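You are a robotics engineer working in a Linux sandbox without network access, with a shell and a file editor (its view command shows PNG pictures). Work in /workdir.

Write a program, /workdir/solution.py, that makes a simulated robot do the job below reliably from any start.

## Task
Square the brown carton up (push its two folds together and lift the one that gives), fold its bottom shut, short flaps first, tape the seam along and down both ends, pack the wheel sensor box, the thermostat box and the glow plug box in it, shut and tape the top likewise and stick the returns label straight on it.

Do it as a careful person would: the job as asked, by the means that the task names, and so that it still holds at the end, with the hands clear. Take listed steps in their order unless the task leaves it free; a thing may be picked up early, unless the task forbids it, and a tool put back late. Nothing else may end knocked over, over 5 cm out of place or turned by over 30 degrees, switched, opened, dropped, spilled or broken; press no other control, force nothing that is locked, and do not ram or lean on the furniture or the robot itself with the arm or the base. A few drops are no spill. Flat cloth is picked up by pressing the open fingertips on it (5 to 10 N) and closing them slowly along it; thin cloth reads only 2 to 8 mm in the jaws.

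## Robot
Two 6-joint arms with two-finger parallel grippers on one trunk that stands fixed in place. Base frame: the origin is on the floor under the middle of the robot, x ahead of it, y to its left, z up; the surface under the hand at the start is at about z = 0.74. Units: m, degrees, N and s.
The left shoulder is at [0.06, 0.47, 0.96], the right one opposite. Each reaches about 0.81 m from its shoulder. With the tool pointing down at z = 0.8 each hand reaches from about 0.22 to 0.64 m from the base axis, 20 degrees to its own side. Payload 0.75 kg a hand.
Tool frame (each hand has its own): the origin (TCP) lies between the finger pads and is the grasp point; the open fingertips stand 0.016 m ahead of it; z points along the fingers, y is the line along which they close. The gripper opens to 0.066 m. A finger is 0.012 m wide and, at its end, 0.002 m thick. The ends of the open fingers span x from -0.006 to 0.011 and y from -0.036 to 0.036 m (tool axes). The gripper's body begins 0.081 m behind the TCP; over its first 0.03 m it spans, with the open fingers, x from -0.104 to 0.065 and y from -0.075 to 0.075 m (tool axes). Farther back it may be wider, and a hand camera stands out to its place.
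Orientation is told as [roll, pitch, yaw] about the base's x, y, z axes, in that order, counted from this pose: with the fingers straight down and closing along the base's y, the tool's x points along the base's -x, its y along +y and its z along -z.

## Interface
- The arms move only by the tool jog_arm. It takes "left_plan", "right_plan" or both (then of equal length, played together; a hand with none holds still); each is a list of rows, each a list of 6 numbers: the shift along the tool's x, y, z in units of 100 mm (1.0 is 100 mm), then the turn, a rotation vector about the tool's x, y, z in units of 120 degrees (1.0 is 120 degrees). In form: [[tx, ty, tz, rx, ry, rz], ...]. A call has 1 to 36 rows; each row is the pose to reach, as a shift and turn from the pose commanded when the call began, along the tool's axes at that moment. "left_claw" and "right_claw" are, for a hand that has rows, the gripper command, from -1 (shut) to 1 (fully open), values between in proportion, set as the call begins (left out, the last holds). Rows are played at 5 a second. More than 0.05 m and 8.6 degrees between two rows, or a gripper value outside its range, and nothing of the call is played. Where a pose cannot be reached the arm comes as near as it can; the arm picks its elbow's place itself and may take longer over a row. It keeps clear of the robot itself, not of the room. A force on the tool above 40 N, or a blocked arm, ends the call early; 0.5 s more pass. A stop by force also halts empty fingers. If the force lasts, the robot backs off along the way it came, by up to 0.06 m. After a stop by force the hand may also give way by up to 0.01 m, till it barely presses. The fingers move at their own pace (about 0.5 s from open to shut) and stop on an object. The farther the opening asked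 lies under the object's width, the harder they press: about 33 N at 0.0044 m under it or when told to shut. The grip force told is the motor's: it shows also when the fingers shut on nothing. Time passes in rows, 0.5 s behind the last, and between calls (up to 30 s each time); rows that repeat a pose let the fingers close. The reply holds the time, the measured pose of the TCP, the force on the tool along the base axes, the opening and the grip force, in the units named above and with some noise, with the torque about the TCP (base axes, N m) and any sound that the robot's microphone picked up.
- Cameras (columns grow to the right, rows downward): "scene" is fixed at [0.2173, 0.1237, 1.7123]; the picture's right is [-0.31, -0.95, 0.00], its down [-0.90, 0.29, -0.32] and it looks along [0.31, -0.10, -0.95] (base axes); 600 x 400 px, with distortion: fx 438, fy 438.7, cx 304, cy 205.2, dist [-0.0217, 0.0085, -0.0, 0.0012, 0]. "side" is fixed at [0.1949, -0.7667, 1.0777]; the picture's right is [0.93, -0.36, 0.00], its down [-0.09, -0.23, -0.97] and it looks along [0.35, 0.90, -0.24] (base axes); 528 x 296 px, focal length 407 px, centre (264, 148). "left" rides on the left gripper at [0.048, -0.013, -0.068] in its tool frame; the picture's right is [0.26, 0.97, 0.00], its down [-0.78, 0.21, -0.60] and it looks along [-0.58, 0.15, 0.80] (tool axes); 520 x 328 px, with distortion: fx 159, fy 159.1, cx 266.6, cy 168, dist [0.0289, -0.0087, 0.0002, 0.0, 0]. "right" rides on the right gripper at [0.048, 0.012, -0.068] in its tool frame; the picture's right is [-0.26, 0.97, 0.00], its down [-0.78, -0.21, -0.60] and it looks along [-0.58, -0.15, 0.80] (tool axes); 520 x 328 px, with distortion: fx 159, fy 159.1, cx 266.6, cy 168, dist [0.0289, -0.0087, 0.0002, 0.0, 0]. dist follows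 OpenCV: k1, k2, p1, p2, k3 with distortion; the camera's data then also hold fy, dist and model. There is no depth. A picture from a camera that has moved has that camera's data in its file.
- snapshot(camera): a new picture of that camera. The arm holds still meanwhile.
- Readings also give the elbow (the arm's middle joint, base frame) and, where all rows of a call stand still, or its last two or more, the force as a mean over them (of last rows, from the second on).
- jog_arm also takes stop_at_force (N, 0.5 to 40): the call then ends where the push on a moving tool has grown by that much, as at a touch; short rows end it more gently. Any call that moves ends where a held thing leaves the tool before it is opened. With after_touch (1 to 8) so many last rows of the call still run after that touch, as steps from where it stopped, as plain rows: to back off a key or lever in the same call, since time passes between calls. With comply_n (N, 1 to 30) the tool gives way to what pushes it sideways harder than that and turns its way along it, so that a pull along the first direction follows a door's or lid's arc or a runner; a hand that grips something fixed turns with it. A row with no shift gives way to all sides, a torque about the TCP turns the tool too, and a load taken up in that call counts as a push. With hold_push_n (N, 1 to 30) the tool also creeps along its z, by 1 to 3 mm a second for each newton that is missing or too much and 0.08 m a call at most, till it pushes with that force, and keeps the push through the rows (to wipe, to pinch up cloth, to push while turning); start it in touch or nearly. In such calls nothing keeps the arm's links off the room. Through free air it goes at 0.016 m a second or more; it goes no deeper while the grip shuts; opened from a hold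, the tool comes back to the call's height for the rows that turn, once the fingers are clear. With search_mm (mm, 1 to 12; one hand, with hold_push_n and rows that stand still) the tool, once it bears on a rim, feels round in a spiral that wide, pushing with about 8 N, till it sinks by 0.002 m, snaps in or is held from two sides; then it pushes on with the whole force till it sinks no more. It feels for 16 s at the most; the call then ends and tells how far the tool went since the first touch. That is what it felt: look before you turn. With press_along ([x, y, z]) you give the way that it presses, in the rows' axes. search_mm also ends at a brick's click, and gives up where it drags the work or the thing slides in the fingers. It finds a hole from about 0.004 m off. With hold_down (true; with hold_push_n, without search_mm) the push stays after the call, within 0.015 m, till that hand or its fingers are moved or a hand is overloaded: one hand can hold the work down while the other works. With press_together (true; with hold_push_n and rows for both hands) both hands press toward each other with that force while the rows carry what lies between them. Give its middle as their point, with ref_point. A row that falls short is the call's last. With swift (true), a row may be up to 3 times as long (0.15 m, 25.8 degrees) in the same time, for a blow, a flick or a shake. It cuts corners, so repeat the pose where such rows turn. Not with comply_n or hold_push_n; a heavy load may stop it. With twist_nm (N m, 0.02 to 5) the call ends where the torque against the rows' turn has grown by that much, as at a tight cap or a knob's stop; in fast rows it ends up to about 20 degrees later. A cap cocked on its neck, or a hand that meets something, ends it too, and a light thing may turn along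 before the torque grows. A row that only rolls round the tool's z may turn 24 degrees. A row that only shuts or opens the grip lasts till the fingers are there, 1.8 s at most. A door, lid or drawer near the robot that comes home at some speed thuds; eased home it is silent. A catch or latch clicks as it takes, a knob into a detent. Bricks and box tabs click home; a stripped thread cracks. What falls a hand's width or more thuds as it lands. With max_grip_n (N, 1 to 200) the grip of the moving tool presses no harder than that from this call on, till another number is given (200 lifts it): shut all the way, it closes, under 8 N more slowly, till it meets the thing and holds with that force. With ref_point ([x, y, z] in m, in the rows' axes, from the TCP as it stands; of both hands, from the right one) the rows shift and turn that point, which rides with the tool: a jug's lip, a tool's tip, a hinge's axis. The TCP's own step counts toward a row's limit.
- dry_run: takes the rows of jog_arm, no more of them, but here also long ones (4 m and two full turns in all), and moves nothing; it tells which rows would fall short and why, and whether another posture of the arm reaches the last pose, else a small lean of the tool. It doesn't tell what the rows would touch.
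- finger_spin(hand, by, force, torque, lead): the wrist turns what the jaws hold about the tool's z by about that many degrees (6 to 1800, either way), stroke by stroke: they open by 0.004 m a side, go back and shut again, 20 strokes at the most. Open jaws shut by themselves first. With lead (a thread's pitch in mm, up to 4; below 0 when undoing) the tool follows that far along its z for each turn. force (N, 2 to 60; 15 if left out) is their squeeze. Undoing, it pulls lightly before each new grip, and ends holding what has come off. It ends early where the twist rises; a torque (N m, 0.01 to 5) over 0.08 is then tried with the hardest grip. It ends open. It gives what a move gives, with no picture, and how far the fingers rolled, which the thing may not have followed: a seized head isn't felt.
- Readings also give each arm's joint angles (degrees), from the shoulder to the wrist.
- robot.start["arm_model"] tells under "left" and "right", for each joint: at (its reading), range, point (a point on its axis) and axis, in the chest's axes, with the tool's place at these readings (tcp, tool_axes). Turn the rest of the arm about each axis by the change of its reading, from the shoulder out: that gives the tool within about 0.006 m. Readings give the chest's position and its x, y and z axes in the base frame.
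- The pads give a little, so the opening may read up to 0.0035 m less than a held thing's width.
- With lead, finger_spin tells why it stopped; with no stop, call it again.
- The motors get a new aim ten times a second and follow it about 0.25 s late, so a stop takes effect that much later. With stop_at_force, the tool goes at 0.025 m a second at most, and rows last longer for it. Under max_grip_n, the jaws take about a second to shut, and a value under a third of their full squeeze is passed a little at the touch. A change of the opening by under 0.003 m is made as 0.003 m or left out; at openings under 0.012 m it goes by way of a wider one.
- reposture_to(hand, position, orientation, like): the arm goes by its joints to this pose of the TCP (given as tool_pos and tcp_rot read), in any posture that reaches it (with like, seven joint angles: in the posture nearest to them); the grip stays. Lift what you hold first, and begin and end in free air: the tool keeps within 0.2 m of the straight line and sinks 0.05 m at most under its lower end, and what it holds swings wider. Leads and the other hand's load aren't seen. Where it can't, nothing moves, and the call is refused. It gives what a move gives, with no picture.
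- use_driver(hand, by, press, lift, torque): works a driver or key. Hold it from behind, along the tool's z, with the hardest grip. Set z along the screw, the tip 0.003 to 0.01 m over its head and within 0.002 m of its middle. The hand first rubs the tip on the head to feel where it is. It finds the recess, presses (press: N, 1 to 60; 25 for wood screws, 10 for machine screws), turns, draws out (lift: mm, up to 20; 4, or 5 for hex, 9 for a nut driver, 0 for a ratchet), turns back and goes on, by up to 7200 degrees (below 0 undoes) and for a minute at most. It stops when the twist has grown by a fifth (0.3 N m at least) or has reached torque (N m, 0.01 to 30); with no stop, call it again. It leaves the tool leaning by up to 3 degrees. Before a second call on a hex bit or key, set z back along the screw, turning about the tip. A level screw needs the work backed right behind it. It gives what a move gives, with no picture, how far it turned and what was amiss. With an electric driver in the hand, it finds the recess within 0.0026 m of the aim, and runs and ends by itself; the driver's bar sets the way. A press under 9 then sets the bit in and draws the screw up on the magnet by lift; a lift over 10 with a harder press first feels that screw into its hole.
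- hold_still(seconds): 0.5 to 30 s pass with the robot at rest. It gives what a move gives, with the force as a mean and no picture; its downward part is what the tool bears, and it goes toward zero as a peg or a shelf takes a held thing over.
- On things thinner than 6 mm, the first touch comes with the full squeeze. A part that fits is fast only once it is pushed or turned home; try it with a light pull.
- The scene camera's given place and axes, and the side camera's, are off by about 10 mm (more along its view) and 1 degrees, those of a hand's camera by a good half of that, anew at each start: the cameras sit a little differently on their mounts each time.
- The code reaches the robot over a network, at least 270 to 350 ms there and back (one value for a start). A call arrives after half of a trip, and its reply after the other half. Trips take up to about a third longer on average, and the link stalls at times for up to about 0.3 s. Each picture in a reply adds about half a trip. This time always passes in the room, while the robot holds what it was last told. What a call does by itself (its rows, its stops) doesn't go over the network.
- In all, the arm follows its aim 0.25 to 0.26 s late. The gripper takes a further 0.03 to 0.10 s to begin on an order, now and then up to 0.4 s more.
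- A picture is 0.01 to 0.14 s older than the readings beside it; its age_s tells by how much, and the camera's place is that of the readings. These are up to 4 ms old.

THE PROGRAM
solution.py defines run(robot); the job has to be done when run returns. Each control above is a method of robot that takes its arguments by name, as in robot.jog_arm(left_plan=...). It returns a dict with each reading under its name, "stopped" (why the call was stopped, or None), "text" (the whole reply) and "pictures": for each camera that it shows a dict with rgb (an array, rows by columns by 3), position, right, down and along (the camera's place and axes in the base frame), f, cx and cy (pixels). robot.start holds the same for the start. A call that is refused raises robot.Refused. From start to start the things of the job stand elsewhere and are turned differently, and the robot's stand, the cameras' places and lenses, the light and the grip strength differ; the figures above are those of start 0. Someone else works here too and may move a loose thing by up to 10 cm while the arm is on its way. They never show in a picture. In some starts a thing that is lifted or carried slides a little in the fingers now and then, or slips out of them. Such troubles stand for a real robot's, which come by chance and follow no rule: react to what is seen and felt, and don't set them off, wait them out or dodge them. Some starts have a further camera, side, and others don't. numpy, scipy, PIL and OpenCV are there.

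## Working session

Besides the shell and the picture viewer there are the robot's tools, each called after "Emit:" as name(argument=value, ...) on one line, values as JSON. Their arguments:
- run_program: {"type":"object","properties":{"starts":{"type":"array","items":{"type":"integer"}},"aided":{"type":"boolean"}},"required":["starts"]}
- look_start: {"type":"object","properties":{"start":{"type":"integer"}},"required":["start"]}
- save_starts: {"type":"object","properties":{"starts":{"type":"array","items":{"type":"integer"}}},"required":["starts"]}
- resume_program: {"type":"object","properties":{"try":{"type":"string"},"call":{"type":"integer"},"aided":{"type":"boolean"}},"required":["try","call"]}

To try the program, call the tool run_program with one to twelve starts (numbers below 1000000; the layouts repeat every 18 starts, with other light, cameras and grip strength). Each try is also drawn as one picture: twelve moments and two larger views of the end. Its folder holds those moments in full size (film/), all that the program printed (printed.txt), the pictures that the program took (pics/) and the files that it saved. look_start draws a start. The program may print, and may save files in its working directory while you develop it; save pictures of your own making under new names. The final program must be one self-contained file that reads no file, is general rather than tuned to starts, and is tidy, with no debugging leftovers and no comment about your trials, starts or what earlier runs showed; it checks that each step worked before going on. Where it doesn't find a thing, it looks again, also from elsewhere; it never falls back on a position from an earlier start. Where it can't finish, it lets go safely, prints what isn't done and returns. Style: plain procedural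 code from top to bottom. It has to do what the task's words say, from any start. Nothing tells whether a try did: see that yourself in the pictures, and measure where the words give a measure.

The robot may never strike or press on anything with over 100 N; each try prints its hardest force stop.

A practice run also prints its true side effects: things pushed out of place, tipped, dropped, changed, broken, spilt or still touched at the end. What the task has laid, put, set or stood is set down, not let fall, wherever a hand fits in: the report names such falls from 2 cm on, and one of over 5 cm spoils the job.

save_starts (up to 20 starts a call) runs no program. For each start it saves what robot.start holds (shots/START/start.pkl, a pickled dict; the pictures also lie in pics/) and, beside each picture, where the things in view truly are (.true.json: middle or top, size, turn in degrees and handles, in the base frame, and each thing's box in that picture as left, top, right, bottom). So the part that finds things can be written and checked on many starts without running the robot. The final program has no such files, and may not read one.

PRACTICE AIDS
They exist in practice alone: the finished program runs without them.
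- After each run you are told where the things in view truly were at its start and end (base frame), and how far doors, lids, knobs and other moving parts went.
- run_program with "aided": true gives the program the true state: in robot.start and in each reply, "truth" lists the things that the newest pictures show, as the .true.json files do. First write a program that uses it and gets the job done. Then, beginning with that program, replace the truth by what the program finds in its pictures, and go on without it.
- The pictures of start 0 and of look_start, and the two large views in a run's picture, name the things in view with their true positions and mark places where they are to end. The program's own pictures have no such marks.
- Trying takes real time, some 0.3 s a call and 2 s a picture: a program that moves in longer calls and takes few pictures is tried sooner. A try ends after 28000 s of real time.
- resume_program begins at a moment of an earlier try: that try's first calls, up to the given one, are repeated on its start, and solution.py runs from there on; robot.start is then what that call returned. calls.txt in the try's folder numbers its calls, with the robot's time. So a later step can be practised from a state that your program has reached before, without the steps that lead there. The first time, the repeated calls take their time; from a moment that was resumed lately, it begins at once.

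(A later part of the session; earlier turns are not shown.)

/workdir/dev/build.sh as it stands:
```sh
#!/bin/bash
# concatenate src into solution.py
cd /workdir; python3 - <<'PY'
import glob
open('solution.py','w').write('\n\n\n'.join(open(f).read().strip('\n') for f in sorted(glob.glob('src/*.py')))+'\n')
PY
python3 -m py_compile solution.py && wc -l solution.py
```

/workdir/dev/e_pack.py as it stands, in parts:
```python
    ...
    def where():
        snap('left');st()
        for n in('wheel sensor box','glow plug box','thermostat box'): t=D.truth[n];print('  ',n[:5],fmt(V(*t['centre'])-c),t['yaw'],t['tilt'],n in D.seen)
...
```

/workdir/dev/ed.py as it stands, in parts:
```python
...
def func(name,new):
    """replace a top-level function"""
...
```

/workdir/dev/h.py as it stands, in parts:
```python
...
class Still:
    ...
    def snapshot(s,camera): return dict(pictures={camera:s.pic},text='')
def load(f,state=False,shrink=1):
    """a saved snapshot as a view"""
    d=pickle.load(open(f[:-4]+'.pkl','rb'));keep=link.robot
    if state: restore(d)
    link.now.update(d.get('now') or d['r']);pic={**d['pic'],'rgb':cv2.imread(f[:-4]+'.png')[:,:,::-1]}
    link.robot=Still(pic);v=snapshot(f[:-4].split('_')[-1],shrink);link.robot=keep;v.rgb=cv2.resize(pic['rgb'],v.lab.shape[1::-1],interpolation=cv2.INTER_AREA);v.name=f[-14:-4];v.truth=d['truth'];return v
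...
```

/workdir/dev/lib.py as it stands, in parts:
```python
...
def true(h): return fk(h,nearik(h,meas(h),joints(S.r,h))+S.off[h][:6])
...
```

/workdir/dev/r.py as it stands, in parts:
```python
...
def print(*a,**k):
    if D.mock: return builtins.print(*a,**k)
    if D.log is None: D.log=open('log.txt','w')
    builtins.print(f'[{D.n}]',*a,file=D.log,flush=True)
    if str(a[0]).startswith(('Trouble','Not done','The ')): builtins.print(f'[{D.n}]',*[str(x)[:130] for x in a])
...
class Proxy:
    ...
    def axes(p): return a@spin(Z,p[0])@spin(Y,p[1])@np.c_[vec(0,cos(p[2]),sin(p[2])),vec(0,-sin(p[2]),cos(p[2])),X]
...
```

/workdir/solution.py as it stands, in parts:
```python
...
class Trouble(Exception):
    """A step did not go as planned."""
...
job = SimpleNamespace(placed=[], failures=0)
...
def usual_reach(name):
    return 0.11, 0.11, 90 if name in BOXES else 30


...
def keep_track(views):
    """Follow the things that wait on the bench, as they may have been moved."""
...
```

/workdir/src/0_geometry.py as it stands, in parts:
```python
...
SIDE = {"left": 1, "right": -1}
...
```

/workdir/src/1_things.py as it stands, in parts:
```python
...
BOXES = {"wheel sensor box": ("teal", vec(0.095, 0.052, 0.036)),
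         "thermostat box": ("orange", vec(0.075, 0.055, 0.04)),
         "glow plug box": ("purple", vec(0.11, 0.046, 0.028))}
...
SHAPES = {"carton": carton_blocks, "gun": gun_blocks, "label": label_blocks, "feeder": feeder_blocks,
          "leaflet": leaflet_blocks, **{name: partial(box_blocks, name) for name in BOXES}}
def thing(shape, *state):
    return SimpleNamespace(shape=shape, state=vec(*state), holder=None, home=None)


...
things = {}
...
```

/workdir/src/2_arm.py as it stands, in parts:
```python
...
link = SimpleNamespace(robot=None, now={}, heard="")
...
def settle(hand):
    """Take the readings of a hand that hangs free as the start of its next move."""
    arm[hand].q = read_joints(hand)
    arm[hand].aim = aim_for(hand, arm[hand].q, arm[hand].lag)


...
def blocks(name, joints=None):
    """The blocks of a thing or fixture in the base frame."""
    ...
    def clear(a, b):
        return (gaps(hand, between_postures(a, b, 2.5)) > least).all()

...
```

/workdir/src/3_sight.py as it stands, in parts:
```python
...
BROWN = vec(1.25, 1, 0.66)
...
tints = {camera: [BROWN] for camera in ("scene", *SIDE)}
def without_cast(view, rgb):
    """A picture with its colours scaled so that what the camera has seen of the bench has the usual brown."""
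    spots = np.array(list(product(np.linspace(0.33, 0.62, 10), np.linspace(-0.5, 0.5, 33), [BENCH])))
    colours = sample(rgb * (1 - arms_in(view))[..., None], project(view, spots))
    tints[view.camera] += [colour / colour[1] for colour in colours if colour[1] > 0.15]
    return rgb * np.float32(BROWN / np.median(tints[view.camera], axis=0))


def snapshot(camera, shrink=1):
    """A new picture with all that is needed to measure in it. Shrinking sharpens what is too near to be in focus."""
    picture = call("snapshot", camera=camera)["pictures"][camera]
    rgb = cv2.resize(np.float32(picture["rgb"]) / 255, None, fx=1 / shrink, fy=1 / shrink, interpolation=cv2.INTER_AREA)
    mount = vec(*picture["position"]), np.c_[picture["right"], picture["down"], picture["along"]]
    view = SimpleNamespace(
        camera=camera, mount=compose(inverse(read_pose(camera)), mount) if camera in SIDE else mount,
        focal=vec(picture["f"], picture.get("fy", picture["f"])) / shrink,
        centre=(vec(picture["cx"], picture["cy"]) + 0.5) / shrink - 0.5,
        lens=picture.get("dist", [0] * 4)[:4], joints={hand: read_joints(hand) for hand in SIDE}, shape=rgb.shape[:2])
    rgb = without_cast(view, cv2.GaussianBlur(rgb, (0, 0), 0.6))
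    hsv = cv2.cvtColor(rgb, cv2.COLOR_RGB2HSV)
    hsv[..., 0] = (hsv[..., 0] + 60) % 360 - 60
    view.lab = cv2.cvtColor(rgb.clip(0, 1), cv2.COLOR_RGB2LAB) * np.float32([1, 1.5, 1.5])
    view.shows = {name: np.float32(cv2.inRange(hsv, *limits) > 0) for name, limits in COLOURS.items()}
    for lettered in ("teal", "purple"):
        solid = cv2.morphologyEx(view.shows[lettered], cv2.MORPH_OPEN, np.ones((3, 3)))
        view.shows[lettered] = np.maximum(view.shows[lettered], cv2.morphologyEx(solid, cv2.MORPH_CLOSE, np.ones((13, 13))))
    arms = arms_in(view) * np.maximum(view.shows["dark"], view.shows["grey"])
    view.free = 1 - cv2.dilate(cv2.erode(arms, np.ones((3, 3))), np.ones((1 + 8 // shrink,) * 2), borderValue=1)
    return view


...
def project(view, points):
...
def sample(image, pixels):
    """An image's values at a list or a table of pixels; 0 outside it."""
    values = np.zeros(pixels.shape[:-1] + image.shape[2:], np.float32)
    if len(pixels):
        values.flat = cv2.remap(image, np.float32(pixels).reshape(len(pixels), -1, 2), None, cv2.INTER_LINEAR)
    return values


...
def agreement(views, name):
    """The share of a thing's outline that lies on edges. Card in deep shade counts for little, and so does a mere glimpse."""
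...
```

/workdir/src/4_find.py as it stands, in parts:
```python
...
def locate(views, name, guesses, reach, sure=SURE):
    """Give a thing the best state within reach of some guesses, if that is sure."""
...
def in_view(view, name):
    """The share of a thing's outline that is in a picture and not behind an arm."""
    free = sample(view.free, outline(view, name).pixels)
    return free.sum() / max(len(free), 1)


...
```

```bash
cd /workdir && cat dev/t_find.py | head -40; cat dev/sv.py | head -40; python3 - <<'E'
import json
print([t for t in json.load(open('/workdir/shots/1000/pics/000_scene.true.json')) if 'label' in t['name'] or 'leaf' in t['name']] if isinstance(json.load(open('/workdir/shots/1000/pics/000_scene.true.json')),list) else json.load(open('/workdir/shots/1000/pics/000_scene.true.json')).keys())
E
```

```text
from h import *
for run in sys.argv[1:]:
    things.clear();scene_fix[:]=0
    for k in SIDE: arm[k].fix[:]=0
    v=load(f'/workdir/runs/{run}/s002_scene.png')
    L=[('carton',thing(carton_blocks,.45,0,.7467,0,90,0,2,*[0]*8),(.2,.25),40),('label',thing(label_blocks,.4,-.35,.815,0,0,0),(.25,.25),60),('gun',thing(gun_blocks,.5,-.5,.769,180,0,90),(.3,.3),60),('leaflet',thing(leaflet_blocks,.72,0,.741,0,0,0),(.2,.25),30)]
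    L+=[(n,thing(lambda s,c=c,z=z:[Block(V(0,0,0),z/2,c)],.5,.3,.74+z[2]/2,0,0,0),(.3,.3),90) for n,(c,z) in BOXES.items()]
    for n,t,r,a in L:
        t0=time.time();things[n]=t;o=[]
        for s in search(v,n,r,a,4):
            t.state[:]=s;fit([v],[n],[(t.state,V(.01,.01,0,0,0,5))],(4,3,2));o.append((agreement([v],n),t.state.copy()))
        t.state[:]=max(o,key=lambda a:a[0])[1];print(n,[round(float(a[0]),2) for a in o],t.state[[0,1,5]],round(time.time()-t0,1))
    vs=[v]+[load(f) for f in sorted(glob.glob(f'/workdir/runs/{run}/s*t.png'))]
    t0=time.time()
    fit(vs,list(things),[(arm[k].fix,V(*[3]*6,6,6,6,.6,.6,.6)) for k in SIDE]+[(scene_fix,V(12,12,20,1,1,1))]+[(t.state,V(.03,.03,0,0,0,3)) for t in things.values()],(30,30,20,20,12,8,4,3,2,2))
    print(time.time()-t0,[round(float(agreement([v],'carton')),2) for v in vs])
    for k in SIDE: print(arm[k].fix.round(2))
    print(scene_fix,{n:t.state[[0,1,5]] for n,t in things.items()})
    sheet([draw(v) for v in vs[:3]+vs[17:20]])
"""agreement of each thing after the survey"""
exec(open('/workdir/dev/h.py').read())
for d in sorted(sum((glob.glob(f'/workdir/runs/{r}*') for r in sys.argv[1:]),[])):
    c=sorted(glob.glob(d+'/cp_t5?.pkl')+glob.glob(d+'/cp_t4?.pkl')) or [d+'/cp_1.pkl']
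    st=pickle.load(open(c[0],'rb'));restore(st)
    vs=[load(f) for f in sorted(glob.glob(d+'/s0*.png')) if int(f.split('/')[-1][1:4])<=st['n']];restore(st)
    things.pop('feeder',None)
    print(d[-3:],len(vs),*[f'{agreement(vs,n):.2f}' for n in things],end=' | ')
dict_keys(['time_s', 'things'])
```

Emit:
save_starts(starts=[1059,1060,1061,1062,1063,1064,1065,1066,1067,1068,1069,1070,1071,1072,1073,1074,1075,1076,1077,537])

```text
shots/1059: start.pkl, pics/000_scene.true.json, pics/000_right.true.json, pics/000_left.true.json, pics/000_side.true.json
shots/1060: start.pkl, pics/000_scene.true.json, pics/000_right.true.json, pics/000_left.true.json, pics/000_side.true.json
shots/1061: start.pkl, pics/000_scene.true.json, pics/000_right.true.json, pics/000_left.true.json, pics/000_side.true.json
shots/1062: start.pkl, pics/000_scene.true.json, pics/000_right.true.json, pics/000_left.true.json, pics/000_side.true.json
shots/1063: start.pkl, pics/000_scene.true.json, pics/000_right.true.json, pics/000_left.true.json, pics/000_side.true.json
shots/1064: start.pkl, pics/000_scene.true.json, pics/000_right.true.json, pics/000_left.true.json, pics/000_side.true.json
shots/1065: start.pkl, pics/000_scene.true.json, pics/000_right.true.json, pics/000_left.true.json, pics/000_side.true.json
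shots/1066: start.pkl, pics/000_scene.true.json, pics/000_right.true.json, pics/000_left.true.json, pics/000_side.true.json
shots/1067: start.pkl, pics/000_scene.true.json, pics/000_right.true.json, pics/000_left.true.json, pics/000_side.true.json
shots/1068: start.pkl, pics/000_scene.true.json, pics/000_right.true.json, pics/000_left.true.json, pics/000_side.true.json
shots/1069: start.pkl, pics/000_scene.true.json, pics/000_right.true.json, pics/000_left.true.json, pics/000_side.true.json
shots/1070: start.pkl, pics/000_scene.true.json, pics/000_right.true.json, pics/000_left.true.json, pics/000_side.true.json
shots/1071: start.pkl, pics/000_scene.true.json, pics/000_right.true.json, pics/000_left.true.json, pics/000_side.true.json
shots/1072: start.pkl, pics/000_scene.true.json, pics/000_right.true.json, pics/000_left.true.json, pics/000_side.true.json
shots/1073: start.pkl, pics/000_scene.true.json, pics/000_right.true.json, pics/000_left.true.json, pics/000_side.true.json
shots/1074: start.pkl, pics/000_scene.true.json, pics/000_right.true.json, pics/000_left.true.json, pics/000_side.true.json
shots/1075: start.pkl, pics/000_scene.true.json, pics/000_right.true.json, pics/000_left.true.json, pics/000_side.true.json
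shots/1076: start.pkl, pics/000_scene.true.json, pics/000_right.true.json, pics/000_left.true.json, pics/000_side.true.json
shots/1077: start.pkl, pics/000_scene.true.json, pics/000_right.true.json, pics/000_left.true.json, pics/000_side.true.json
shots/537: start.pkl, pics/000_scene.true.json, pics/000_right.true.json, pics/000_left.true.json, pics/000_side.true.json
```

```bash
cd /workdir && python3 - <<'E'
import json,pickle
for t in json.load(open('/workdir/shots/537/pics/000_scene.true.json'))['things']:
    if 'flap' not in t['name'] and 'wall' not in t['name']: print(t)
d=pickle.load(open('/workdir/shots/537/start.pkl','rb'));print(d.keys())
E
cat src/2_arm.py
```

```text
{'name': 'wheel sensor box', 'centre': [0.404, 0.362, 0.758], 'size': [0.095, 0.052, 0.036], 'yaw': 173.0, 'tilt': 0, 'foot_top_z': [0.74, 0.776], 'box': [425, 163, 453, 202]}
{'name': 'brown carton inside', 'top': [0.435, 0.065, 0.828], 'size': [0.228, 0.158], 'yaw': -90.0}
{'name': 'thermostat box', 'centre': [0.462, 0.237, 0.76], 'size': [0.075, 0.055, 0.04], 'yaw': 87.0, 'tilt': 0, 'foot_top_z': [0.74, 0.78], 'box': [380, 196, 416, 224]}
{'name': 'glow plug box', 'centre': [0.627, 0.277, 0.754], 'size': [0.11, 0.046, 0.028], 'yaw': -83.0, 'tilt': 0, 'foot_top_z': [0.74, 0.768], 'box': [404, 253, 454, 285]}
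{'name': 'returns label', 'centre': [0.405, -0.33, 0.815], 'size': [0.076, 0.114, 0.0], 'yaw': -90.0, 'tilt': 0, 'foot_top_z': [0.814, 0.816], 'box': [153, 193, 188, 240]}
{'name': 'label feeder', 'centre': [0.431, -0.33, 0.777], 'size': [0.12, 0.118, 0.075], 'yaw': -90.0, 'tilt': 0, 'foot_top_z': [0.74, 0.815], 'box': [146, 201, 203, 261]}
dict_keys(['stopped', 'text', 'time_s', 'left_tool_pos', 'left_tcp_rot', 'left_contact_force', 'left_moment', 'left_opening', 'left_finger_force', 'left_joint angles', 'left_elbow', 'right_tool_pos', 'right_tcp_rot', 'right_contact_force', 'right_moment', 'right_opening', 'right_finger_force', 'right_joint angles', 'right_elbow', 'chest position', 'chest axes', 'pictures', 'arm_model'])
# ---------------------------------------------------------------- the arms

LINKS = np.array([[0, 0, 0], [0.05955, 0, 0.3], [0, 0, 0.3], [0, 0, 0], [0, 0, 0], [0, 0, 0.1997]])
ROWS = 36
LOW = vec(-175, -104, 2, -175, -105, -175)
HIGH = vec(175, 70, 160, 175, 126, 175)
LEVERS = vec(1.5, 1.5, 1.2, 0.8, 1, 0.8)
# Balls (x, y, z, radius) in tool axes that cover the hand's body and one shut finger.
BODY = np.array([[-0.08, 0, -0.112, 0.033], [-0.045, 0, -0.12, 0.028], [0.048, 0, -0.08, 0.026],
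                 [0, 0.033, -0.108, 0.03], [0, -0.033, -0.108, 0.03], [0, 0, -0.148, 0.042],
                 [0, 0, -0.197, 0.036]])
FINGER = np.array([[0, 0.002, 0.01, 0.005], [0.003, 0.005, -0.01, 0.009],
                   [0.008, 0.01, -0.035, 0.015], [0.008, 0.019, -0.066, 0.025]])

arm = {hand: SimpleNamespace(
    q=None,                  # the joint readings that the last move was meant to give
    aim=None,                # the joint angles of the commanded pose
    lag=np.zeros(6),         # on which side of its friction each joint rests, -1 to 1
    fix=np.zeros(12),        # offsets of the joints, and shift (mm) and turn of the camera
    weight=0.0,              # of what is held, N
    held=np.zeros((0, 4)),   # balls that cover what is held, the first at its middle
) for hand in SIDE}
link = SimpleNamespace(robot=None, now={}, heard="")
TRUNK = Block(vec(0, 0, 0.5), vec(0.178, 0.7, 0.338))
FIXTURES = {"bench": Block(vec(0.7, 0, BENCH - 0.1), vec(0.53, 1, 0.1)),
            "rack": Block(vec(0, 0.9, 1), vec(0.5, 0.3, 1))}


def call(control, **arguments):
    reply = getattr(link.robot, control)(**arguments)
    link.now.update(reply)
    link.heard += "".join(line for line in reply["text"].splitlines() if line.startswith("heard"))
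    return reply


def shoulder(hand):
    return vec(0.06, 0.47 * SIDE[hand], 0.96)


def chain(hand, q):
    """The joints' points and the TCP, the joints' axes, and the tool's axes, for one or many postures."""
    roll = -SIDE[hand] * Z
    points, axes, frame = [shoulder(hand) + 0 * q[..., :3]], [], np.eye(3)
    for i, axis in enumerate((roll, Y, Y, roll, Y, roll)):
        frame = frame @ spin(axis, q[..., i])
        axes.append(frame @ axis)
        points.append(points[-1] + frame @ LINKS[i])
    return points, axes, frame


def tool(hand, q):
    points, _, frame = chain(hand, q)
    return points[-1], frame


def postures(hand, pose):
    """The two postures that give a tool pose, or none."""
    wrist = pose[0] - pose[1] @ LINKS[5] - shoulder(hand)
    span, upper, fore = norm(wrist), norm(LINKS[1]), norm(LINKS[2])
    if span >= upper + fore:
        return []
    crook = np.degrees(np.arctan2(LINKS[1, 0], LINKS[1, 2]))
    elbow = np.degrees(np.arccos((span**2 - upper**2 - fore**2) / (2 * upper * fore))) + crook
    lean = np.degrees(np.arccos(wrist[2] / span)
                      - np.arccos((span**2 + upper**2 - fore**2) / (2 * upper * span))) - crook
    m = (spin(Z, heading(wrist)) @ spin(Y, lean + elbow)).T @ pose[1]
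    a, b, c = heading(m[:, 2]), np.degrees(np.arccos(min(m[2, 2], 1))), heading(m[2] * [-1, 1, 0])
    s = -SIDE[hand]
    return [vec(s * heading(wrist), lean, elbow, s * wrap(a + k), b * cos(k), s * wrap(c + k)) for k in (0, 180)]


def posture_near(hand, pose, q):
    found = [q + wrap(other - q) for other in postures(hand, pose)]
    if not found:
        raise Trouble(f"a pose is out of the {hand} hand's reach")
    return min(found, key=lambda other: abs(other - q).sum())


def read_pose(hand):
    angles = link.now[hand + "_tcp_rot"]
    return vec(*link.now[hand + "_tool_pos"]), Rotation.from_euler("xyz", angles, degrees=True).as_matrix() @ DOWN


def read_joints(hand):
    """The joint readings, refined by the finer reading of the tool's pose."""
    coarse = np.delete(link.now[hand + "_joint angles"], 2)
    return posture_near(hand, read_pose(hand), coarse) if postures(hand, read_pose(hand)) else coarse


def opening(hand):
    return link.now[hand + "_opening"]


def actual(hand):
    """Where the tool is."""
    return tool(hand, read_joints(hand) + arm[hand].fix[:6])


def meant_joints(hand):
    return arm[hand].q + arm[hand].fix[:6]


def meant(hand, shift=0):
    """Where the tool was last sent, or a pose shifted from there."""
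    position, axes = tool(hand, meant_joints(hand))
    return position + shift, axes


def gravity(hand, q):
    """The torque that the weights of an arm and its load put on each joint."""
    points, axes, frame = chain(hand, q)
    weights = [(1, 7.8, (points[1] + points[2]) / 2), (2, 7.8, (points[2] + points[3]) / 2),
               (4, 9.8, points[4] + frame[:, 2] * 0.08)]
    weights += [(5, arm[hand].weight, points[6] + frame @ ball[:3]) for ball in arm[hand].held[:1]]
    return vec(*[sum(weight * np.cross(axes[j], middle - points[j])[2]
                     for last, weight, middle in weights if j <= last) for j in range(6)])


def aim_for(hand, q, lag):
    """The joint angles to aim at so that the soft joints, with their sag and friction, come to read q."""
    torque = gravity(hand, q)
    sag = torque * vec(0, 0.18, 0.08, 0.5, 0.35, 0.5)
    friction = vec(0.19, 0.54, 0.14, 0.2, 0.25, 0.2) + abs(torque) * vec(0, 0.075, 0.075, 0.1, 0.15, 0)
    return q + sag + lag * friction


def settle(hand):
    """Take the readings of a hand that hangs free as the start of its next move."""
    arm[hand].q = read_joints(hand)
    arm[hand].aim = aim_for(hand, arm[hand].q, arm[hand].lag)


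def rows_between(hand, aim, end):
    """How many rows a step takes. A heavily loaded shoulder stalls unless it lifts slowly."""
    a, b = tool(hand, aim), tool(hand, end)
    fastest = np.interp(abs(gravity(hand, aim)[1]), (10.5, 11.7, 12.5), (9, 2, 0.35))
    return 1 + int(max(norm(b[0] - a[0]) / 0.047, norm(turn_between(a[1], b[1])) / 8.2,
                       abs(aim - end).max() / 12, (aim - end)[1] / fastest))


def follow(paths, **options):
    """Play lists of postures, one for each hand, as rows."""
    rows = {hand: [(arm[hand].q, arm[hand].lag, arm[hand].aim)] for hand in paths}
    for step in zip(*paths.values()):
        ends = {}
        for hand, q in zip(paths, step):
            q = q - arm[hand].fix[:6]
            before, lag, aim = rows[hand][-1]
            lag = np.clip(lag + (q - before) / 0.08, -1, 1)
            ends[hand] = q, lag, aim, aim_for(hand, q, lag)
        parts = max(rows_between(hand, *ends[hand][2:]) for hand in paths)
        for hand, (q, lag, aim, end) in ends.items():
            rows[hand] += [(q, lag, between) for between in np.linspace(aim, end, parts + 1)[1:]]
    for first in range(1, max(map(len, rows.values())), ROWS):
        for hand in paths:
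            origin, frame = tool(hand, arm[hand].aim)
            poses = [tool(hand, aim) for _, _, aim in rows[hand][first:first + ROWS]]
            options[hand + "_plan"] = [np.r_[(position - origin) @ frame * 10, turn_between(frame, axes) / 120].tolist()
                                       for position, axes in poses]
        reply = call("jog_arm", **options)
        if reply["stopped"] or "out of reach" in reply["text"]:
            for hand in paths:
                arm[hand].lag = -np.tanh(gravity(hand, read_joints(hand)))
                settle(hand)
            reason = reply["stopped"] or "a move fell short"
            raise (Bump if "force" in reason or "blocked" in reason else Trouble)(reason)
        for hand in paths:
            arm[hand].q, arm[hand].lag, arm[hand].aim = rows[hand][first:first + ROWS][-1]


def swing(hand, path):
    """Follow postures with one arm. Rows cannot take the wrist through straight, so there it goes by its joints."""
    path = [q for q in path[:-1] if abs(q - arm[hand].fix[:6])[4] > 4] + [path[-1]]
    for side, part in groupby(path, key=lambda q: q[4] > arm[hand].fix[4]):
        part = list(part)
        if side != (arm[hand].q[4] > 0):
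            q = part[0] - arm[hand].fix[:6]
            aim = aim_for(hand, q, arm[hand].lag)
            position, axes = tool(hand, aim)
            call("reposture_to", hand=hand, position=position.tolist(), like=np.insert(q, 2, 0).tolist(),
                 orientation=Rotation.from_matrix(axes @ DOWN).as_euler("xyz", degrees=True).tolist())
            arm[hand].q, arm[hand].aim = q, aim
        follow({hand: part})


def claw(width):
    return float(np.clip(width / 0.033 - 1, -1, 1))


def move(ways, step=0.02, turn=6, pause=0, free=False, jaws=None, **options):
    """Take one hand or both along straight lines through a pose or a list of poses.

    With free, the hands are known to end in free air. jaws is the opening to set.
    """
    paths = {hand: [meant_joints(hand)] for hand in ways}
    for stage in zip(*[way if isinstance(way, list) else [way] for way in ways.values()]):
        legs = {hand: (tool(hand, paths[hand][-1]), pose) for hand, pose in zip(ways, stage)}
        count = 1 + int(max(max(norm(b[0] - a[0]) / step, norm(turn_between(a[1], b[1])) / turn)
                            for a, b in legs.values()))
        for (hand, (a, b)), k in product(legs.items(), range(count)):
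            paths[hand].append(posture_near(hand, blend(a, b, (k + 1) / count), paths[hand][-1]))
    if jaws is not None:
        options.update({hand + "_claw": claw(jaws) for hand in ways})
    follow({hand: path[1:] + path[-1:] * pause for hand, path in paths.items()}, **options)
    if free:
        for hand in ways:
            settle(hand)


def balls(hand, q, jaws=None):
    """Middles and radii of balls that cover the forearm, the hand and its load, for many postures."""
    finger = FINGER + vec(0, (opening(hand) if jaws is None else jaws) / 2, 0, 0)
    local = np.vstack([BODY, finger, finger * [1, -1, 1, 1], arm[hand].held])
    points, _, frames = chain(hand, q)
    forearm = np.stack([points[3] + (points[2] - points[3]) * k / 6 for k in range(1, 7)], axis=1)
    middles = points[6][:, None] + np.einsum("nij,kj->nki", frames, local[:, :3])
    return np.concatenate([middles, forearm], axis=1), np.r_[local[:, 3], [0.032] * 6]


def place(name, joints=None):
    """The pose of a thing; of a held one, with its arm at these joint readings or else where it was sent."""
    pose, hand = pose_of(things[name].state), things[name].holder
    if hand is None:
        return pose
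    return compose(tool(hand, (joints[hand] if joints else arm[hand].q) + arm[hand].fix[:6]), pose)


def blocks(name, joints=None):
    """The blocks of a thing or fixture in the base frame."""
    if name in FIXTURES:
        return [FIXTURES[name]]
    position, axes = place(name, joints)
    return [block._replace(middle=position + axes @ block.middle, axes=axes @ block.axes)
            for block in things[name].shape(things[name].state)]


def blocks_around(name, joints=None):
    return [block for other in things if other != name for block in blocks(other, joints)]


def distance(points, block):
    beyond = abs((points - block.middle) @ block.axes) - block.half
    return norm(np.maximum(beyond, 0), axis=-1) + np.minimum(beyond.max(axis=-1), 0)


def gaps(hand, q, jaws=None, ignore=()):
    """For many postures, the gap to each block around and to the robot, which judges its trunk by the readings."""
    middles, radii = balls(hand, q, jaws)
    around = [*FIXTURES, *[name for name in things if not things[name].holder]]
    found = [distance(middles, block) for name in around if name not in ignore for block in blocks(name)]
    found.append(distance(balls(hand, q - arm[hand].fix[:6], jaws)[0], TRUNK))
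    found.append(norm(middles - shoulder(hand) + Z * 0.04, axis=2) - 0.11)
    for other in SIDE:
        if other != hand and other not in ignore:
            theirs, sizes = balls(other, meant_joints(other)[None])
            found.append((norm(middles[:, :, None] - theirs, axis=3) - sizes).min(axis=2) - 0.012)
    return (np.array(found) - radii).min(axis=2).T


def postures_along(hand, poses, start):
    path = [start]
    for pose in poses:
        path.append(posture_near(hand, pose, path[-1]))
    return np.array(path[1:])


def best_posture(hand, poses, jaws=None, ignore=()):
    """The posture from which a hand best gets through some poses, and the room it has (below 0: none)."""
    dense = poses[:1] + [blend(a, b, k / 3) for a, b in zip(poses, poses[1:]) for k in (1, 2, 3)]
    found = [(None, -np.inf)]
    if all(postures(hand, pose) for pose in dense):
        for start in sorted(postures(hand, poses[0]), key=lambda q: norm(q - arm[hand].q)):
            path = postures_along(hand, dense, start)
            read = path - arm[hand].fix[:6]
            spare = min((read - LOW).min() - 4, (HIGH - read).min() - 4, read[:, 2].min() - 22,
                        (read[:, 4] * np.sign(start[4])).min() - 5, (path[:, 4] * np.sign(start[4])).min() - 5)
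            if spare > 0:
                found.append((start, min(0.012, spare / 400, gaps(hand, path, jaws, ignore).min())))
    return max(found, key=lambda pair: pair[1])


def room(hand, poses, jaws=None, touching=("carton",)):
    """How much room a hand has along some poses, apart from what it is meant to touch."""
    return best_posture(hand, poses, jaws, ("bench", *touching, *SIDE))[1]


def roomiest(hand, ways, jaws=None, touching=("carton",)):
    """The first of some ways that leaves a hand enough room, or else the best of them."""
    return max(ways, key=lambda way: min(room(hand, way, jaws, touching), 0.008))


def between_postures(a, b, step):
    """Postures from a to b. Where the wrist passes through straight, it alone moves."""
    stops = [a, b]
    if a[4] * b[4] < 0:
        straight = a + (b - a) * a[4] / (a[4] - b[4])
        stops[1:1] = [straight + np.eye(6)[4] * np.clip(end[4], -8, 8) for end in (a, b)]
    return np.vstack([np.linspace(a, b, 2 + int(norm((b - a) * LEVERS) / step))[1:]
                      for a, b in zip(stops, stops[1:])])


def route(hand, start, end):
    """Postures through which an arm gets from start to end clear of everything: two trees grow till they meet."""
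    least = np.minimum(0.02, gaps(hand, np.array([start, end])).min(axis=0) - 0.002)

    def clear(a, b):
        return (gaps(hand, between_postures(a, b, 2.5)) > least).all()

    def nearest(tree, q):
        return min(tree, key=lambda branch: norm((branch[-1] - q) * LEVERS))

    def cut_corners(path):
        path = np.vstack([path[0], *[np.linspace(a, b, 6)[1:] for a, b in zip(path, path[1:])]])
        kept = [0]
        while kept[-1] < len(path) - 1:
            ahead = (k for k in range(len(path) - 1, kept[-1], -1) if clear(path[kept[-1]], path[k]))
            kept.append(next((k for k in ahead if abs(path[k][4]) > 12 or k == len(path) - 1), kept[-1] // 5 * 5 + 5))
        return path[kept]

    if clear(start, end):
        return [start, end]
    dice, trees, found = np.random.default_rng(int(link.now["time_s"])), ([[start]], [[end]]), []
    for count in range(2400):
        own, other = trees[count % 2], trees[1 - count % 2]
        aim = start + dice.uniform(-0.3, 1.3, 1).clip(0, 1) * (end - start)
        aim += dice.normal([0, -8, -3, 0, 0, 0], 12) * dice.uniform(1, 1.5 + count / 300)
        branch = nearest(own, aim)
        via = branch[-1] + (aim - branch[-1]) * min(1, dice.choice((8, 20, 60)) / norm(aim - branch[-1]))
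        via = via.clip(LOW + [8, 8, 23, 8, 8, 8], HIGH - 6)
        if max(via[4] * np.sign([start[4], end[4]])) > 12 and clear(branch[-1], via):
            own.append(branch + [via])
            if clear(via, nearest(other, via)[-1]):
                found.append(cut_corners(cut_corners(nearest(trees[1], via) + nearest(trees[0], via)[::-1])[::-1]))
        if len(found) > 8 - count / 50 and found:
            return min(found, key=lambda path: norm(np.diff(path, axis=0) * LEVERS, axis=1).sum())
    raise Trouble(f"the {hand} arm finds no clear way")


def withdraw(hand):
    """Take a hand that is close to something straight away from it."""
    position, axes = meant(hand)
    now = gaps(hand, meant_joints(hand)[None])[0]
    if now.min() > 0.015:
        return
    found = []
    for direction in (Z, -axes[:, 2], Z - axes[:, 2], *(spin(Z, np.arange(0, 360, 45)) @ vec(1, 0, 0.5))):
        way = [(position + unit(direction) * far, axes) for far in (0.005, 0.01, 0.02, 0.035, 0.05)]
        if postures(hand, way[-1]):
            path = postures_along(hand, way, meant_joints(hand))
            after = gaps(hand, path)
            worse = np.minimum(after - np.minimum(now, 0.005), 0).min()
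            found.append((((path > LOW + 3) & (path < HIGH - 3)).all(), after[-1].min() + 5 * worse, way[-1]))
    move({hand: max(found, key=lambda option: option[:2])[2]}, step=0.008, free=True)


def travel(hand, end):
    """Bring an arm through free air to a posture, more slowly with a load."""
    if abs(meant_joints(hand) - end).max() > 10:
        withdraw(hand)
    stops = route(hand, meant_joints(hand), end)
    swing(hand, np.vstack([between_postures(a, b, 45 / (5 + arm[hand].weight)) for a, b in zip(stops, stops[1:])]))
    settle(hand)
    if abs(meant_joints(hand) - end).max() > 45:
        raise Trouble(f"the {hand} arm took another posture")


def set_jaws(hands, width, pause=3, **options):
    """Move the jaws alone, a second time if the jolt of their touch ends the call."""
    try:
        move({hand: meant(hand) for hand in hands}, jaws=width, pause=pause, **options)
    except Bump:
        move({hand: meant(hand) for hand in hands}, jaws=width, pause=pause, **options)


def grip(hands, force, least, most):
    """Shut the jaws, and open them again unless they stop on something of the expected width."""
    before = min(map(opening, hands))
    with suppress(Trouble):
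        set_jaws(hands, 0, pause=9, max_grip_n=force)
        if all(least <= opening(hand) <= most for hand in hands):
            return
    set_jaws(hands, before)
    raise Trouble("the jaws get no proper grip")


def begin_way(hand, poses, jaws=None, touching=("carton",)):
    """Bring a hand to the first of some poses, in a posture that serves for them all."""
    end, space = best_posture(hand, poses, jaws, ("bench", *touching, *SIDE))
    if space < -0.004:
        raise Trouble(f"the {hand} hand has no room or reach for its work")
    if jaws is not None and abs(jaws - opening(hand)) > 0.003:
        withdraw(hand)
        set_jaws([hand], jaws, pause=2, max_grip_n=200)
    travel(hand, end)


def rest(hand):
    """Park a hand beside its shoulder, out of the scene camera's view of the bench."""
    pose = vec(0.24, 0.47 * SIDE[hand], 1.0), pointing(0, 85)
    if not alike(meant(hand), pose):
        begin_way(hand, [pose])


def hold(hand, name, weight):
    """Note that a thing now rides with a hand."""
    state = things[name].state
    things[name].home, things[name].holder, arm[hand].weight = things[name].home or pose_of(state), hand, weight
    set_pose(state, compose(inverse(actual(hand)), pose_of(state)))
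    position, axes = pose_of(state)
    cover = []
    for block in things[name].shape(state):
        radius, longest = np.median(block.half), block.half.argmax()
        ends = np.linspace(-1, 1, 1 + 2 * int(block.half.max() / radius / 1.3)) * (block.half.max() - 0.8 * radius)
        cover += [np.r_[position + axes @ (block.middle + block.axes[:, longest] * end), radius * 1.1]
                  for end in sorted(ends * (len(ends) > 1), key=abs)]
    arm[hand].held = np.array(cover)


def unhold(name):
    """Note that a thing no longer rides with its hand."""
    hand = things[name].holder
    set_pose(things[name].state, place(name))
    things[name].holder, arm[hand].weight, arm[hand].held = None, 0.0, np.zeros((0, 4))
```

```bash
cd /workdir && cat > dev/cm.py <<'E'
"""cm.py : colour margins and agreement at the true place in the saved starts' scene pictures (optionally with a cast)"""
import sys,json
exec(open('/workdir/dev/h.py').read())
from multiprocessing import Pool
NAMES={'returns label':'label',**{n:n for n in BOXES}}
def view_of(s,gain=(1,1,1)):
    d=pickle.load(open(f'/workdir/shots/{s}/start.pkl','rb'));link.now.update(d)
    for h in SIDE: settle(h)
    for c in tints: tints[c]=[BROWN]
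    pic=dict(d['pictures']['scene']);raw=np.float32(pic['rgb'])
    pic['rgb']=np.where(raw>=253,raw,(raw*np.float32(gain)).clip(0,255));link.robot=Still(pic);v=snapshot('scene');v.rgb=np.uint8(pic['rgb']);v.name=str(s)
    return v
def one(a):
    s,gain=a
    v=view_of(s,gain);things.clear();out={}
    T={t['name']:t for t in json.load(open(f'/workdir/shots/{s}/pics/000_scene.true.json'))['things']}
    g=BROWN/np.median(tints['scene'],0)
    for tn,n in NAMES.items():
        if tn not in T: continue
        things.clear()
        things[n]=thing(SHAPES[n],*T[tn]['centre'],0,0,T[tn]['yaw']+(90 if n=='label' else 0))
        if in_view(v,n)<.8: continue
        locate([v],n,[things[n].state.copy()],(.05,.05,10),0)
        c=np.percentile(sample(np.float32(v.rgb)/255,project(v,blocks(n)[0].middle+Z*blocks(n)[0].half+np.array(list(product((-.6,-.3,0,.3,.6),(-.6,0,.6),[0])))*blocks(n)[0].half@blocks(n)[0].axes.T)),75 if n=='label' else 40,axis=0)
        out[n]=(agreement([v],n),c,cv2.cvtColor(np.float32(c*g)[None,None],cv2.COLOR_RGB2HSV)[0,0])
    return s,g,out
if __name__=='__main__':
    S=sorted(int(x) for x in os.listdir('/workdir/shots') if x.isdigit())
    for gain in eval(sys.argv[1]) if len(sys.argv)>1 else [(1,1,1)]:
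        R=Pool().map(one,[(s,gain) for s in S]);print('gain',gain)
        G=np.array([g for _,g,_ in R]);print(' gains',G.min(0),G.max(0),'white sat',np.sort(1-G.min(1)/G.max(1))[-8:].round(2))
        for n in NAMES.values():
            L=sorted([(o[n][0],s,o[n][1],o[n][2]) for s,_,o in R if n in o],key=lambda x:x[0]);H=np.array([l[3] for l in L])
            print(' ',n,len(L),'worst',[(l[1],round(float(l[0]),2)) for l in L[:6]],'median',round(float(L[len(L)//2][0]),2),'hsv',H.min(0).round(2),H.max(0).round(2))
            if n=='label' and len(sys.argv)<2:
                for l in sorted(L,key=lambda l:-l[3][1])[:10]: print('     ',l)
                print('  darkest',sorted(float(l[2].min().round(2)) for l in L)[:20])
E
nproc; time python3 dev/cm.py
```

```text
2
gain (1, 1, 1)
 gains [0.924  1.     0.8867] [1.1026 1.     1.0457] white sat [0.12 0.13 0.13 0.13 0.13 0.14 0.17 0.17]
  label 50 worst [(1010, 0.72), (1008, 0.73), (1000, 0.75), (4, 0.77), (10, 0.78), (1053, 0.79)] median 0.83 hsv [28.54  0.    0.78] [188.35   0.16   1.08]
      (np.float64(0.8378983377493033), 537, array([0.9945, 1.    , 1.    ], dtype=float32), array([31.1716,  0.1608,  1.0837], dtype=float32))
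      (np.float64(0.7834512550149912), 10, array([0.9977, 1.    , 1.    ], dtype=float32), array([35.6555,  0.1254,  1.0536], dtype=float32))
      (np.float64(0.7251764448762275), 1008, array([0.997, 1.   , 1.   ], dtype=float32), array([33.8544,  0.1242,  1.0572], dtype=float32))
      (np.float64(0.7699670920025883), 4, array([0.9713, 0.9979, 0.9982], dtype=float32), array([45.2039,  0.1122,  1.0263], dtype=float32))
      (np.float64(0.8096075284912553), 1038, array([0.9988, 0.9986, 0.9962], dtype=float32), array([188.348 ,   0.087 ,   1.0109], dtype=float32))
      (np.float64(0.8388641671476148), 1026, array([0.9719, 0.9414, 0.9475], dtype=float32), array([47.5853,  0.0809,  0.9574], dtype=float32))
      (np.float64(0.8504438596436263), 1067, array([0.9281, 0.9963, 0.9972], dtype=float32), array([66.1599,  0.064 ,  0.9963], dtype=float32))
      (np.float64(0.8347010059651141), 13, array([0.9275, 0.9216, 0.9014], dtype=float32), array([48.8831,  0.0624,  0.9324], dtype=float32))
      (np.float64(0.8245496913944528), 1072, array([0.9729, 0.9704, 0.9549], dtype=float32), array([38.0042,  0.0623,  0.9931], dtype=float32))
      (np.float64(0.8141008304317306), 1036, array([0.9969, 0.9976, 0.9995], dtype=float32), array([28.5445,  0.0538,  1.0266], dtype=float32))
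  darkest [0.7699999809265137, 0.7900000214576721, 0.8299999833106995, 0.8600000143051147, 0.8799999952316284, 0.8899999856948853, 0.8899999856948853, 0.8999999761581421, 0.8999999761581421, 0.8999999761581421, 0.9100000262260437, 0.9300000071525574, 0.9300000071525574, 0.9399999976158142, 0.9399999976158142, 0.9399999976158142, 0.949999988079071, 0.949999988079071, 0.949999988079071, 0.949999988079071]
  wheel sensor box 63 worst [(1017, 0.77), (1070, 0.78), (1044, 0.79), (1006, 0.8), (1029, 0.8), (1026, 0.8)] median 0.83 hsv [176.1    0.47   0.41] [184.77   0.73   0.82]
  thermostat box 68 worst [(1002, 0.72), (1018, 0.77), (1054, 0.77), (537, 0.78), (7, 0.79), (10, 0.81)] median 0.85 hsv [21.56  0.78  0.7 ] [27.96  0.87  0.98]
  glow plug box 61 worst [(1017, 0.71), (1076, 0.78), (537, 0.79), (1070, 0.79), (1006, 0.79), (1042, 0.8)] median 0.84 hsv [262.81   0.22   0.44] [279.62   0.48   0.85]
real	0m59.819s
user	1m39.146s
sys	0m16.385s
```

```bash
cd /workdir && cat dev/ed.py && (time python3 dev/cm.py "[(0.9,1,1.12)]") 2>&1 | head -8 && python3 - <<'E'
import sys;sys.path.insert(0,'/workdir/dev')
from ed import *
import re
p='/workdir/src/3_sight.py';s=open(p).read()
old='''    rgb = without_cast(view, cv2.GaussianBlur(rgb, (0, 0), 0.6))
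'''
new='''    raw = cv2.GaussianBlur(rgb, (0, 0), 0.6)
    rgb = without_cast(view, raw)
'''
assert old in s;s=s.replace(old,new)
old='''    for lettered in ("teal", "purple"):
'''
new='''    # Overexposed paper has no cast to take out.
    view.shows["white"][(np.ptp(raw, axis=2) < 0.06) & (raw[..., 1] > 0.7)] = 1
    for lettered in ("teal", "purple"):
'''
assert old in s;s=s.replace(old,new)
open(p,'w').write(s)
E
python3 dev/cm.py "[(1,1,1),(0.9,1,1.12),(1.1,1,0.9),(0.65,0.65,0.65),(1.25,1.25,1.25)]"
```

```text
import glob
def rep(old,new,count=1):
    hits=[(f,open(f).read()) for f in sorted(glob.glob('/workdir/src/*.py'))]
    hits=[(f,s) for f,s in hits if old in s]
    n=sum(s.count(old) for f,s in hits)
    assert n==count or (count is None and n),(n,old)
    for f,s in hits: open(f,'w').write(s.replace(old,new))
def func(name,new):
    """replace a top-level function"""
    import re
    for f in sorted(glob.glob('/workdir/src/*.py')):
        s=open(f).read();m=re.search(rf'^def {name}\(.*?(?=^\n\n\S|\Z)',s,re.S|re.M)
        if m:
            open(f,'w').write(s[:m.start()]+(new.strip('\n')+'\n'+s[m.end():] if new else s[m.end()+2:]));return
    raise KeyError(name)
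gain (0.9, 1, 1.12)
 gains [1.0266 1.     0.7917] [1.2251 1.     0.9341] white sat [0.3  0.3  0.3  0.3  0.3  0.31 0.33 0.33]
  label 50 worst [(10, 0.34), (537, 0.37), (4, 0.45), (1008, 0.46), (1036, 0.51), (1041, 0.56)] median 0.82 hsv [27.38  0.    0.78] [155.     0.33   1.2 ]
  wheel sensor box 63 worst [(1017, 0.77), (1070, 0.78), (1006, 0.8), (1026, 0.8), (1044, 0.8), (3, 0.8)] median 0.84 hsv [175.9    0.48   0.4 ] [184.47   0.74   0.82]
  thermostat box 68 worst [(1002, 0.72), (1018, 0.76), (1054, 0.77), (537, 0.78), (7, 0.79), (1010, 0.8)] median 0.85 hsv [21.77  0.79  0.7 ] [26.65  0.87  1.03]
  glow plug box 61 worst [(1017, 0.71), (1076, 0.78), (12, 0.79), (1070, 0.79), (1016, 0.8), (1042, 0.8)] median 0.84 hsv [262.27   0.2    0.44] [285.71   0.48   0.83]

real	0m59.399s
gain (1, 1, 1)
 gains [0.924  1.     0.8867] [1.1026 1.     1.0457] white sat [0.12 0.13 0.13 0.13 0.13 0.14 0.17 0.17]
  label 50 worst [(1010, 0.72), (1008, 0.73), (1000, 0.75), (4, 0.77), (10, 0.78), (1053, 0.79)] median 0.83 hsv [28.54  0.    0.78] [188.35   0.16   1.08]
  wheel sensor box 63 worst [(1017, 0.77), (1070, 0.78), (1044, 0.79), (1006, 0.8), (1029, 0.8), (1026, 0.8)] median 0.83 hsv [176.1    0.47   0.41] [184.77   0.73   0.82]
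  thermostat box 68 worst [(1002, 0.72), (1018, 0.77), (1054, 0.77), (537, 0.78), (7, 0.79), (10, 0.81)] median 0.85 hsv [21.56  0.78  0.7 ] [27.96  0.87  0.98]
  glow plug box 61 worst [(1017, 0.71), (1076, 0.78), (537, 0.79), (1070, 0.79), (1006, 0.79), (1042, 0.8)] median 0.84 hsv [262.81   0.22   0.44] [279.62   0.48   0.85]
gain (0.9, 1, 1.12)
 gains [1.0266 1.     0.7917] [1.2251 1.     0.9341] white sat [0.3  0.3  0.3  0.3  0.3  0.31 0.33 0.33]
  label 50 worst [(4, 0.67), (1008, 0.72), (1010, 0.73), (1000, 0.75), (10, 0.78), (1053, 0.79)] median 0.83 hsv [27.38  0.    0.78] [155.     0.32   1.19]
  wheel sensor box 63 worst [(1017, 0.77), (1070, 0.78), (1006, 0.8), (1026, 0.8), (1044, 0.8), (3, 0.8)] median 0.84 hsv [175.9    0.48   0.4 ] [184.47   0.74   0.82]
  thermostat box 68 worst [(1002, 0.72), (1018, 0.76), (1054, 0.77), (537, 0.78), (7, 0.79), (1010, 0.8)] median 0.85 hsv [21.77  0.79  0.7 ] [26.65  0.87  1.03]
  glow plug box 61 worst [(1017, 0.71), (1076, 0.78), (12, 0.79), (1070, 0.79), (1016, 0.8), (1042, 0.8)] median 0.84 hsv [262.27   0.2    0.44] [285.71   0.48   0.83]
gain (1.1, 1, 0.9)
 gains [0.84   1.     0.9853] [1.0024 1.     1.1619] white sat [0.21 0.21 0.21 0.21 0.22 0.24 0.24 0.25]
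  label 50 worst [(1008, 0.72), (1010, 0.73), (1000, 0.75), (4, 0.77), (10, 0.78), (1053, 0.79)] median 0.83 hsv [55.22  0.01  0.78] [213.91   0.25   1.12]
  wheel sensor box 63 worst [(1017, 0.77), (1070, 0.78), (1006, 0.79), (1044, 0.8), (1029, 0.8), (1026, 0.8)] median 0.83 hsv [175.44   0.48   0.4 ] [184.47   0.74   0.83]
  thermostat box 68 worst [(1002, 0.72), (1018, 0.76), (1054, 0.77), (537, 0.78), (7, 0.79), (1010, 0.81)] median 0.85 hsv [21.8   0.76  0.7 ] [29.99  0.87  0.93]
  glow plug box 61 worst [(1017, 0.71), (1076, 0.78), (1070, 0.79), (537, 0.79), (1016, 0.8), (1006, 0.8)] median 0.84 hsv [262.57   0.23   0.43] [276.95   0.49   0.84]
gain (0.65, 0.65, 0.65)
 gains [0.924  1.     0.8821] [1.1041 1.     1.0482] white sat [0.12 0.12 0.13 0.13 0.14 0.14 0.16 0.17]
  label 47 worst [(1053, 0.0), (1006, 0.37), (1050, 0.51), (1067, 0.56), (1042, 0.62), (1010, 0.69)] median 0.84 hsv [3.18 0.01 0.51] [237.53   0.37   1.06]
  wheel sensor box 61 worst [(537, 0.67), (1017, 0.7), (1006, 0.74), (1070, 0.76), (1053, 0.76), (1044, 0.77)] median 0.81 hsv [176.4    0.48   0.27] [185.77   0.74   0.54]
  thermostat box 67 worst [(1002, 0.69), (537, 0.71), (1018, 0.74), (1054, 0.75), (7, 0.77), (1010, 0.8)] median 0.83 hsv [18.13  0.81  0.44] [26.23  0.87  0.85]
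  glow plug box 60 worst [(537, 0.7), (1006, 0.73), (1076, 0.77), (12, 0.77), (1020, 0.77), (1068, 0.77)] median 0.83 hsv [262.26   0.23   0.31] [279.42   0.47   0.57]
gain (1.25, 1.25, 1.25)
 gains [0.9424 1.     0.8867] [1.1026 1.     1.0459] white sat [0.12 0.13 0.13 0.13 0.13 0.14 0.17 0.17]
  label 50 worst [(1010, 0.69), (1008, 0.71), (1000, 0.72), (4, 0.73), (1077, 0.74), (1009, 0.75)] median 0.82 hsv [29.01  0.    0.98] [358.14   0.17   1.09]
  wheel sensor box 63 worst [(1017, 0.79), (1070, 0.8), (3, 0.8), (1026, 0.8), (1029, 0.81), (1018, 0.81)] median 0.84 hsv [176.07   0.46   0.5 ] [184.66   0.72   0.99]
  thermostat box 70 worst [(1002, 0.72), (1054, 0.78), (1018, 0.78), (537, 0.79), (7, 0.79), (1010, 0.8)] median 0.84 hsv [21.72  0.73  0.88] [34.46  0.87  1.09]
  glow plug box 61 worst [(1017, 0.72), (1070, 0.78), (1076, 0.78), (1016, 0.8), (1006, 0.8), (12, 0.81)] median 0.85 hsv [262.3    0.16   0.56] [294.53   0.48   0.94]
```

```bash
cd /workdir && python3 - <<'E'
import sys;sys.path.insert(0,'/workdir/dev')
from ed import *
func('look','''
def look(name, hands=(), guesses=None):
    """Find a thing anew, near where it is expected, and give the views. After repeated trouble, the hands' views will do."""
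    views = [snapshot(camera) for camera in ("scene", *hands)]
    guesses = guesses or [things[name].state.copy()]
    for view in sorted(views, key=lambda view: view.camera == "scene" and in_view(view, name) < 0.5):
        if locate([view] + [other for other in views if other is not view], name, guesses, usual_reach(name)):
            keep_track(views)
            return views
    if hands and job.failures > 1 and locate(views[1:], name, guesses, usual_reach(name), 0.65):
        return views
    raise Trouble(f"the {name} is not seen where it should be")
''')
E
dev/build.sh; cp solution.py dev/solution_162.py; wc -l solution.py; head -20 solution.py; python3 -m pyflakes solution.py 2>&1 | head
```

```text
2016 solution.py
2016 solution.py
"""Square up, tape, pack, shut and label a returns carton with two arms."""
from collections import namedtuple
from contextlib import suppress
from functools import cache, partial
from itertools import groupby, product
from types import SimpleNamespace

import cv2
import numpy as np
from scipy.ndimage import maximum_filter
from scipy.spatial.transform import Rotation

# ---------------------------------------------------------------- geometry
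# Lengths are in m and angles in degrees. A pose is a pair (position, rotation matrix).

X, Y, Z = np.eye(3)
SIDE = {"left": 1, "right": -1}
DOWN = np.diag([-1.0, 1.0, -1.0])
BENCH = 0.74
norm = np.linalg.norm
python3.13: No module named pyflakes
```

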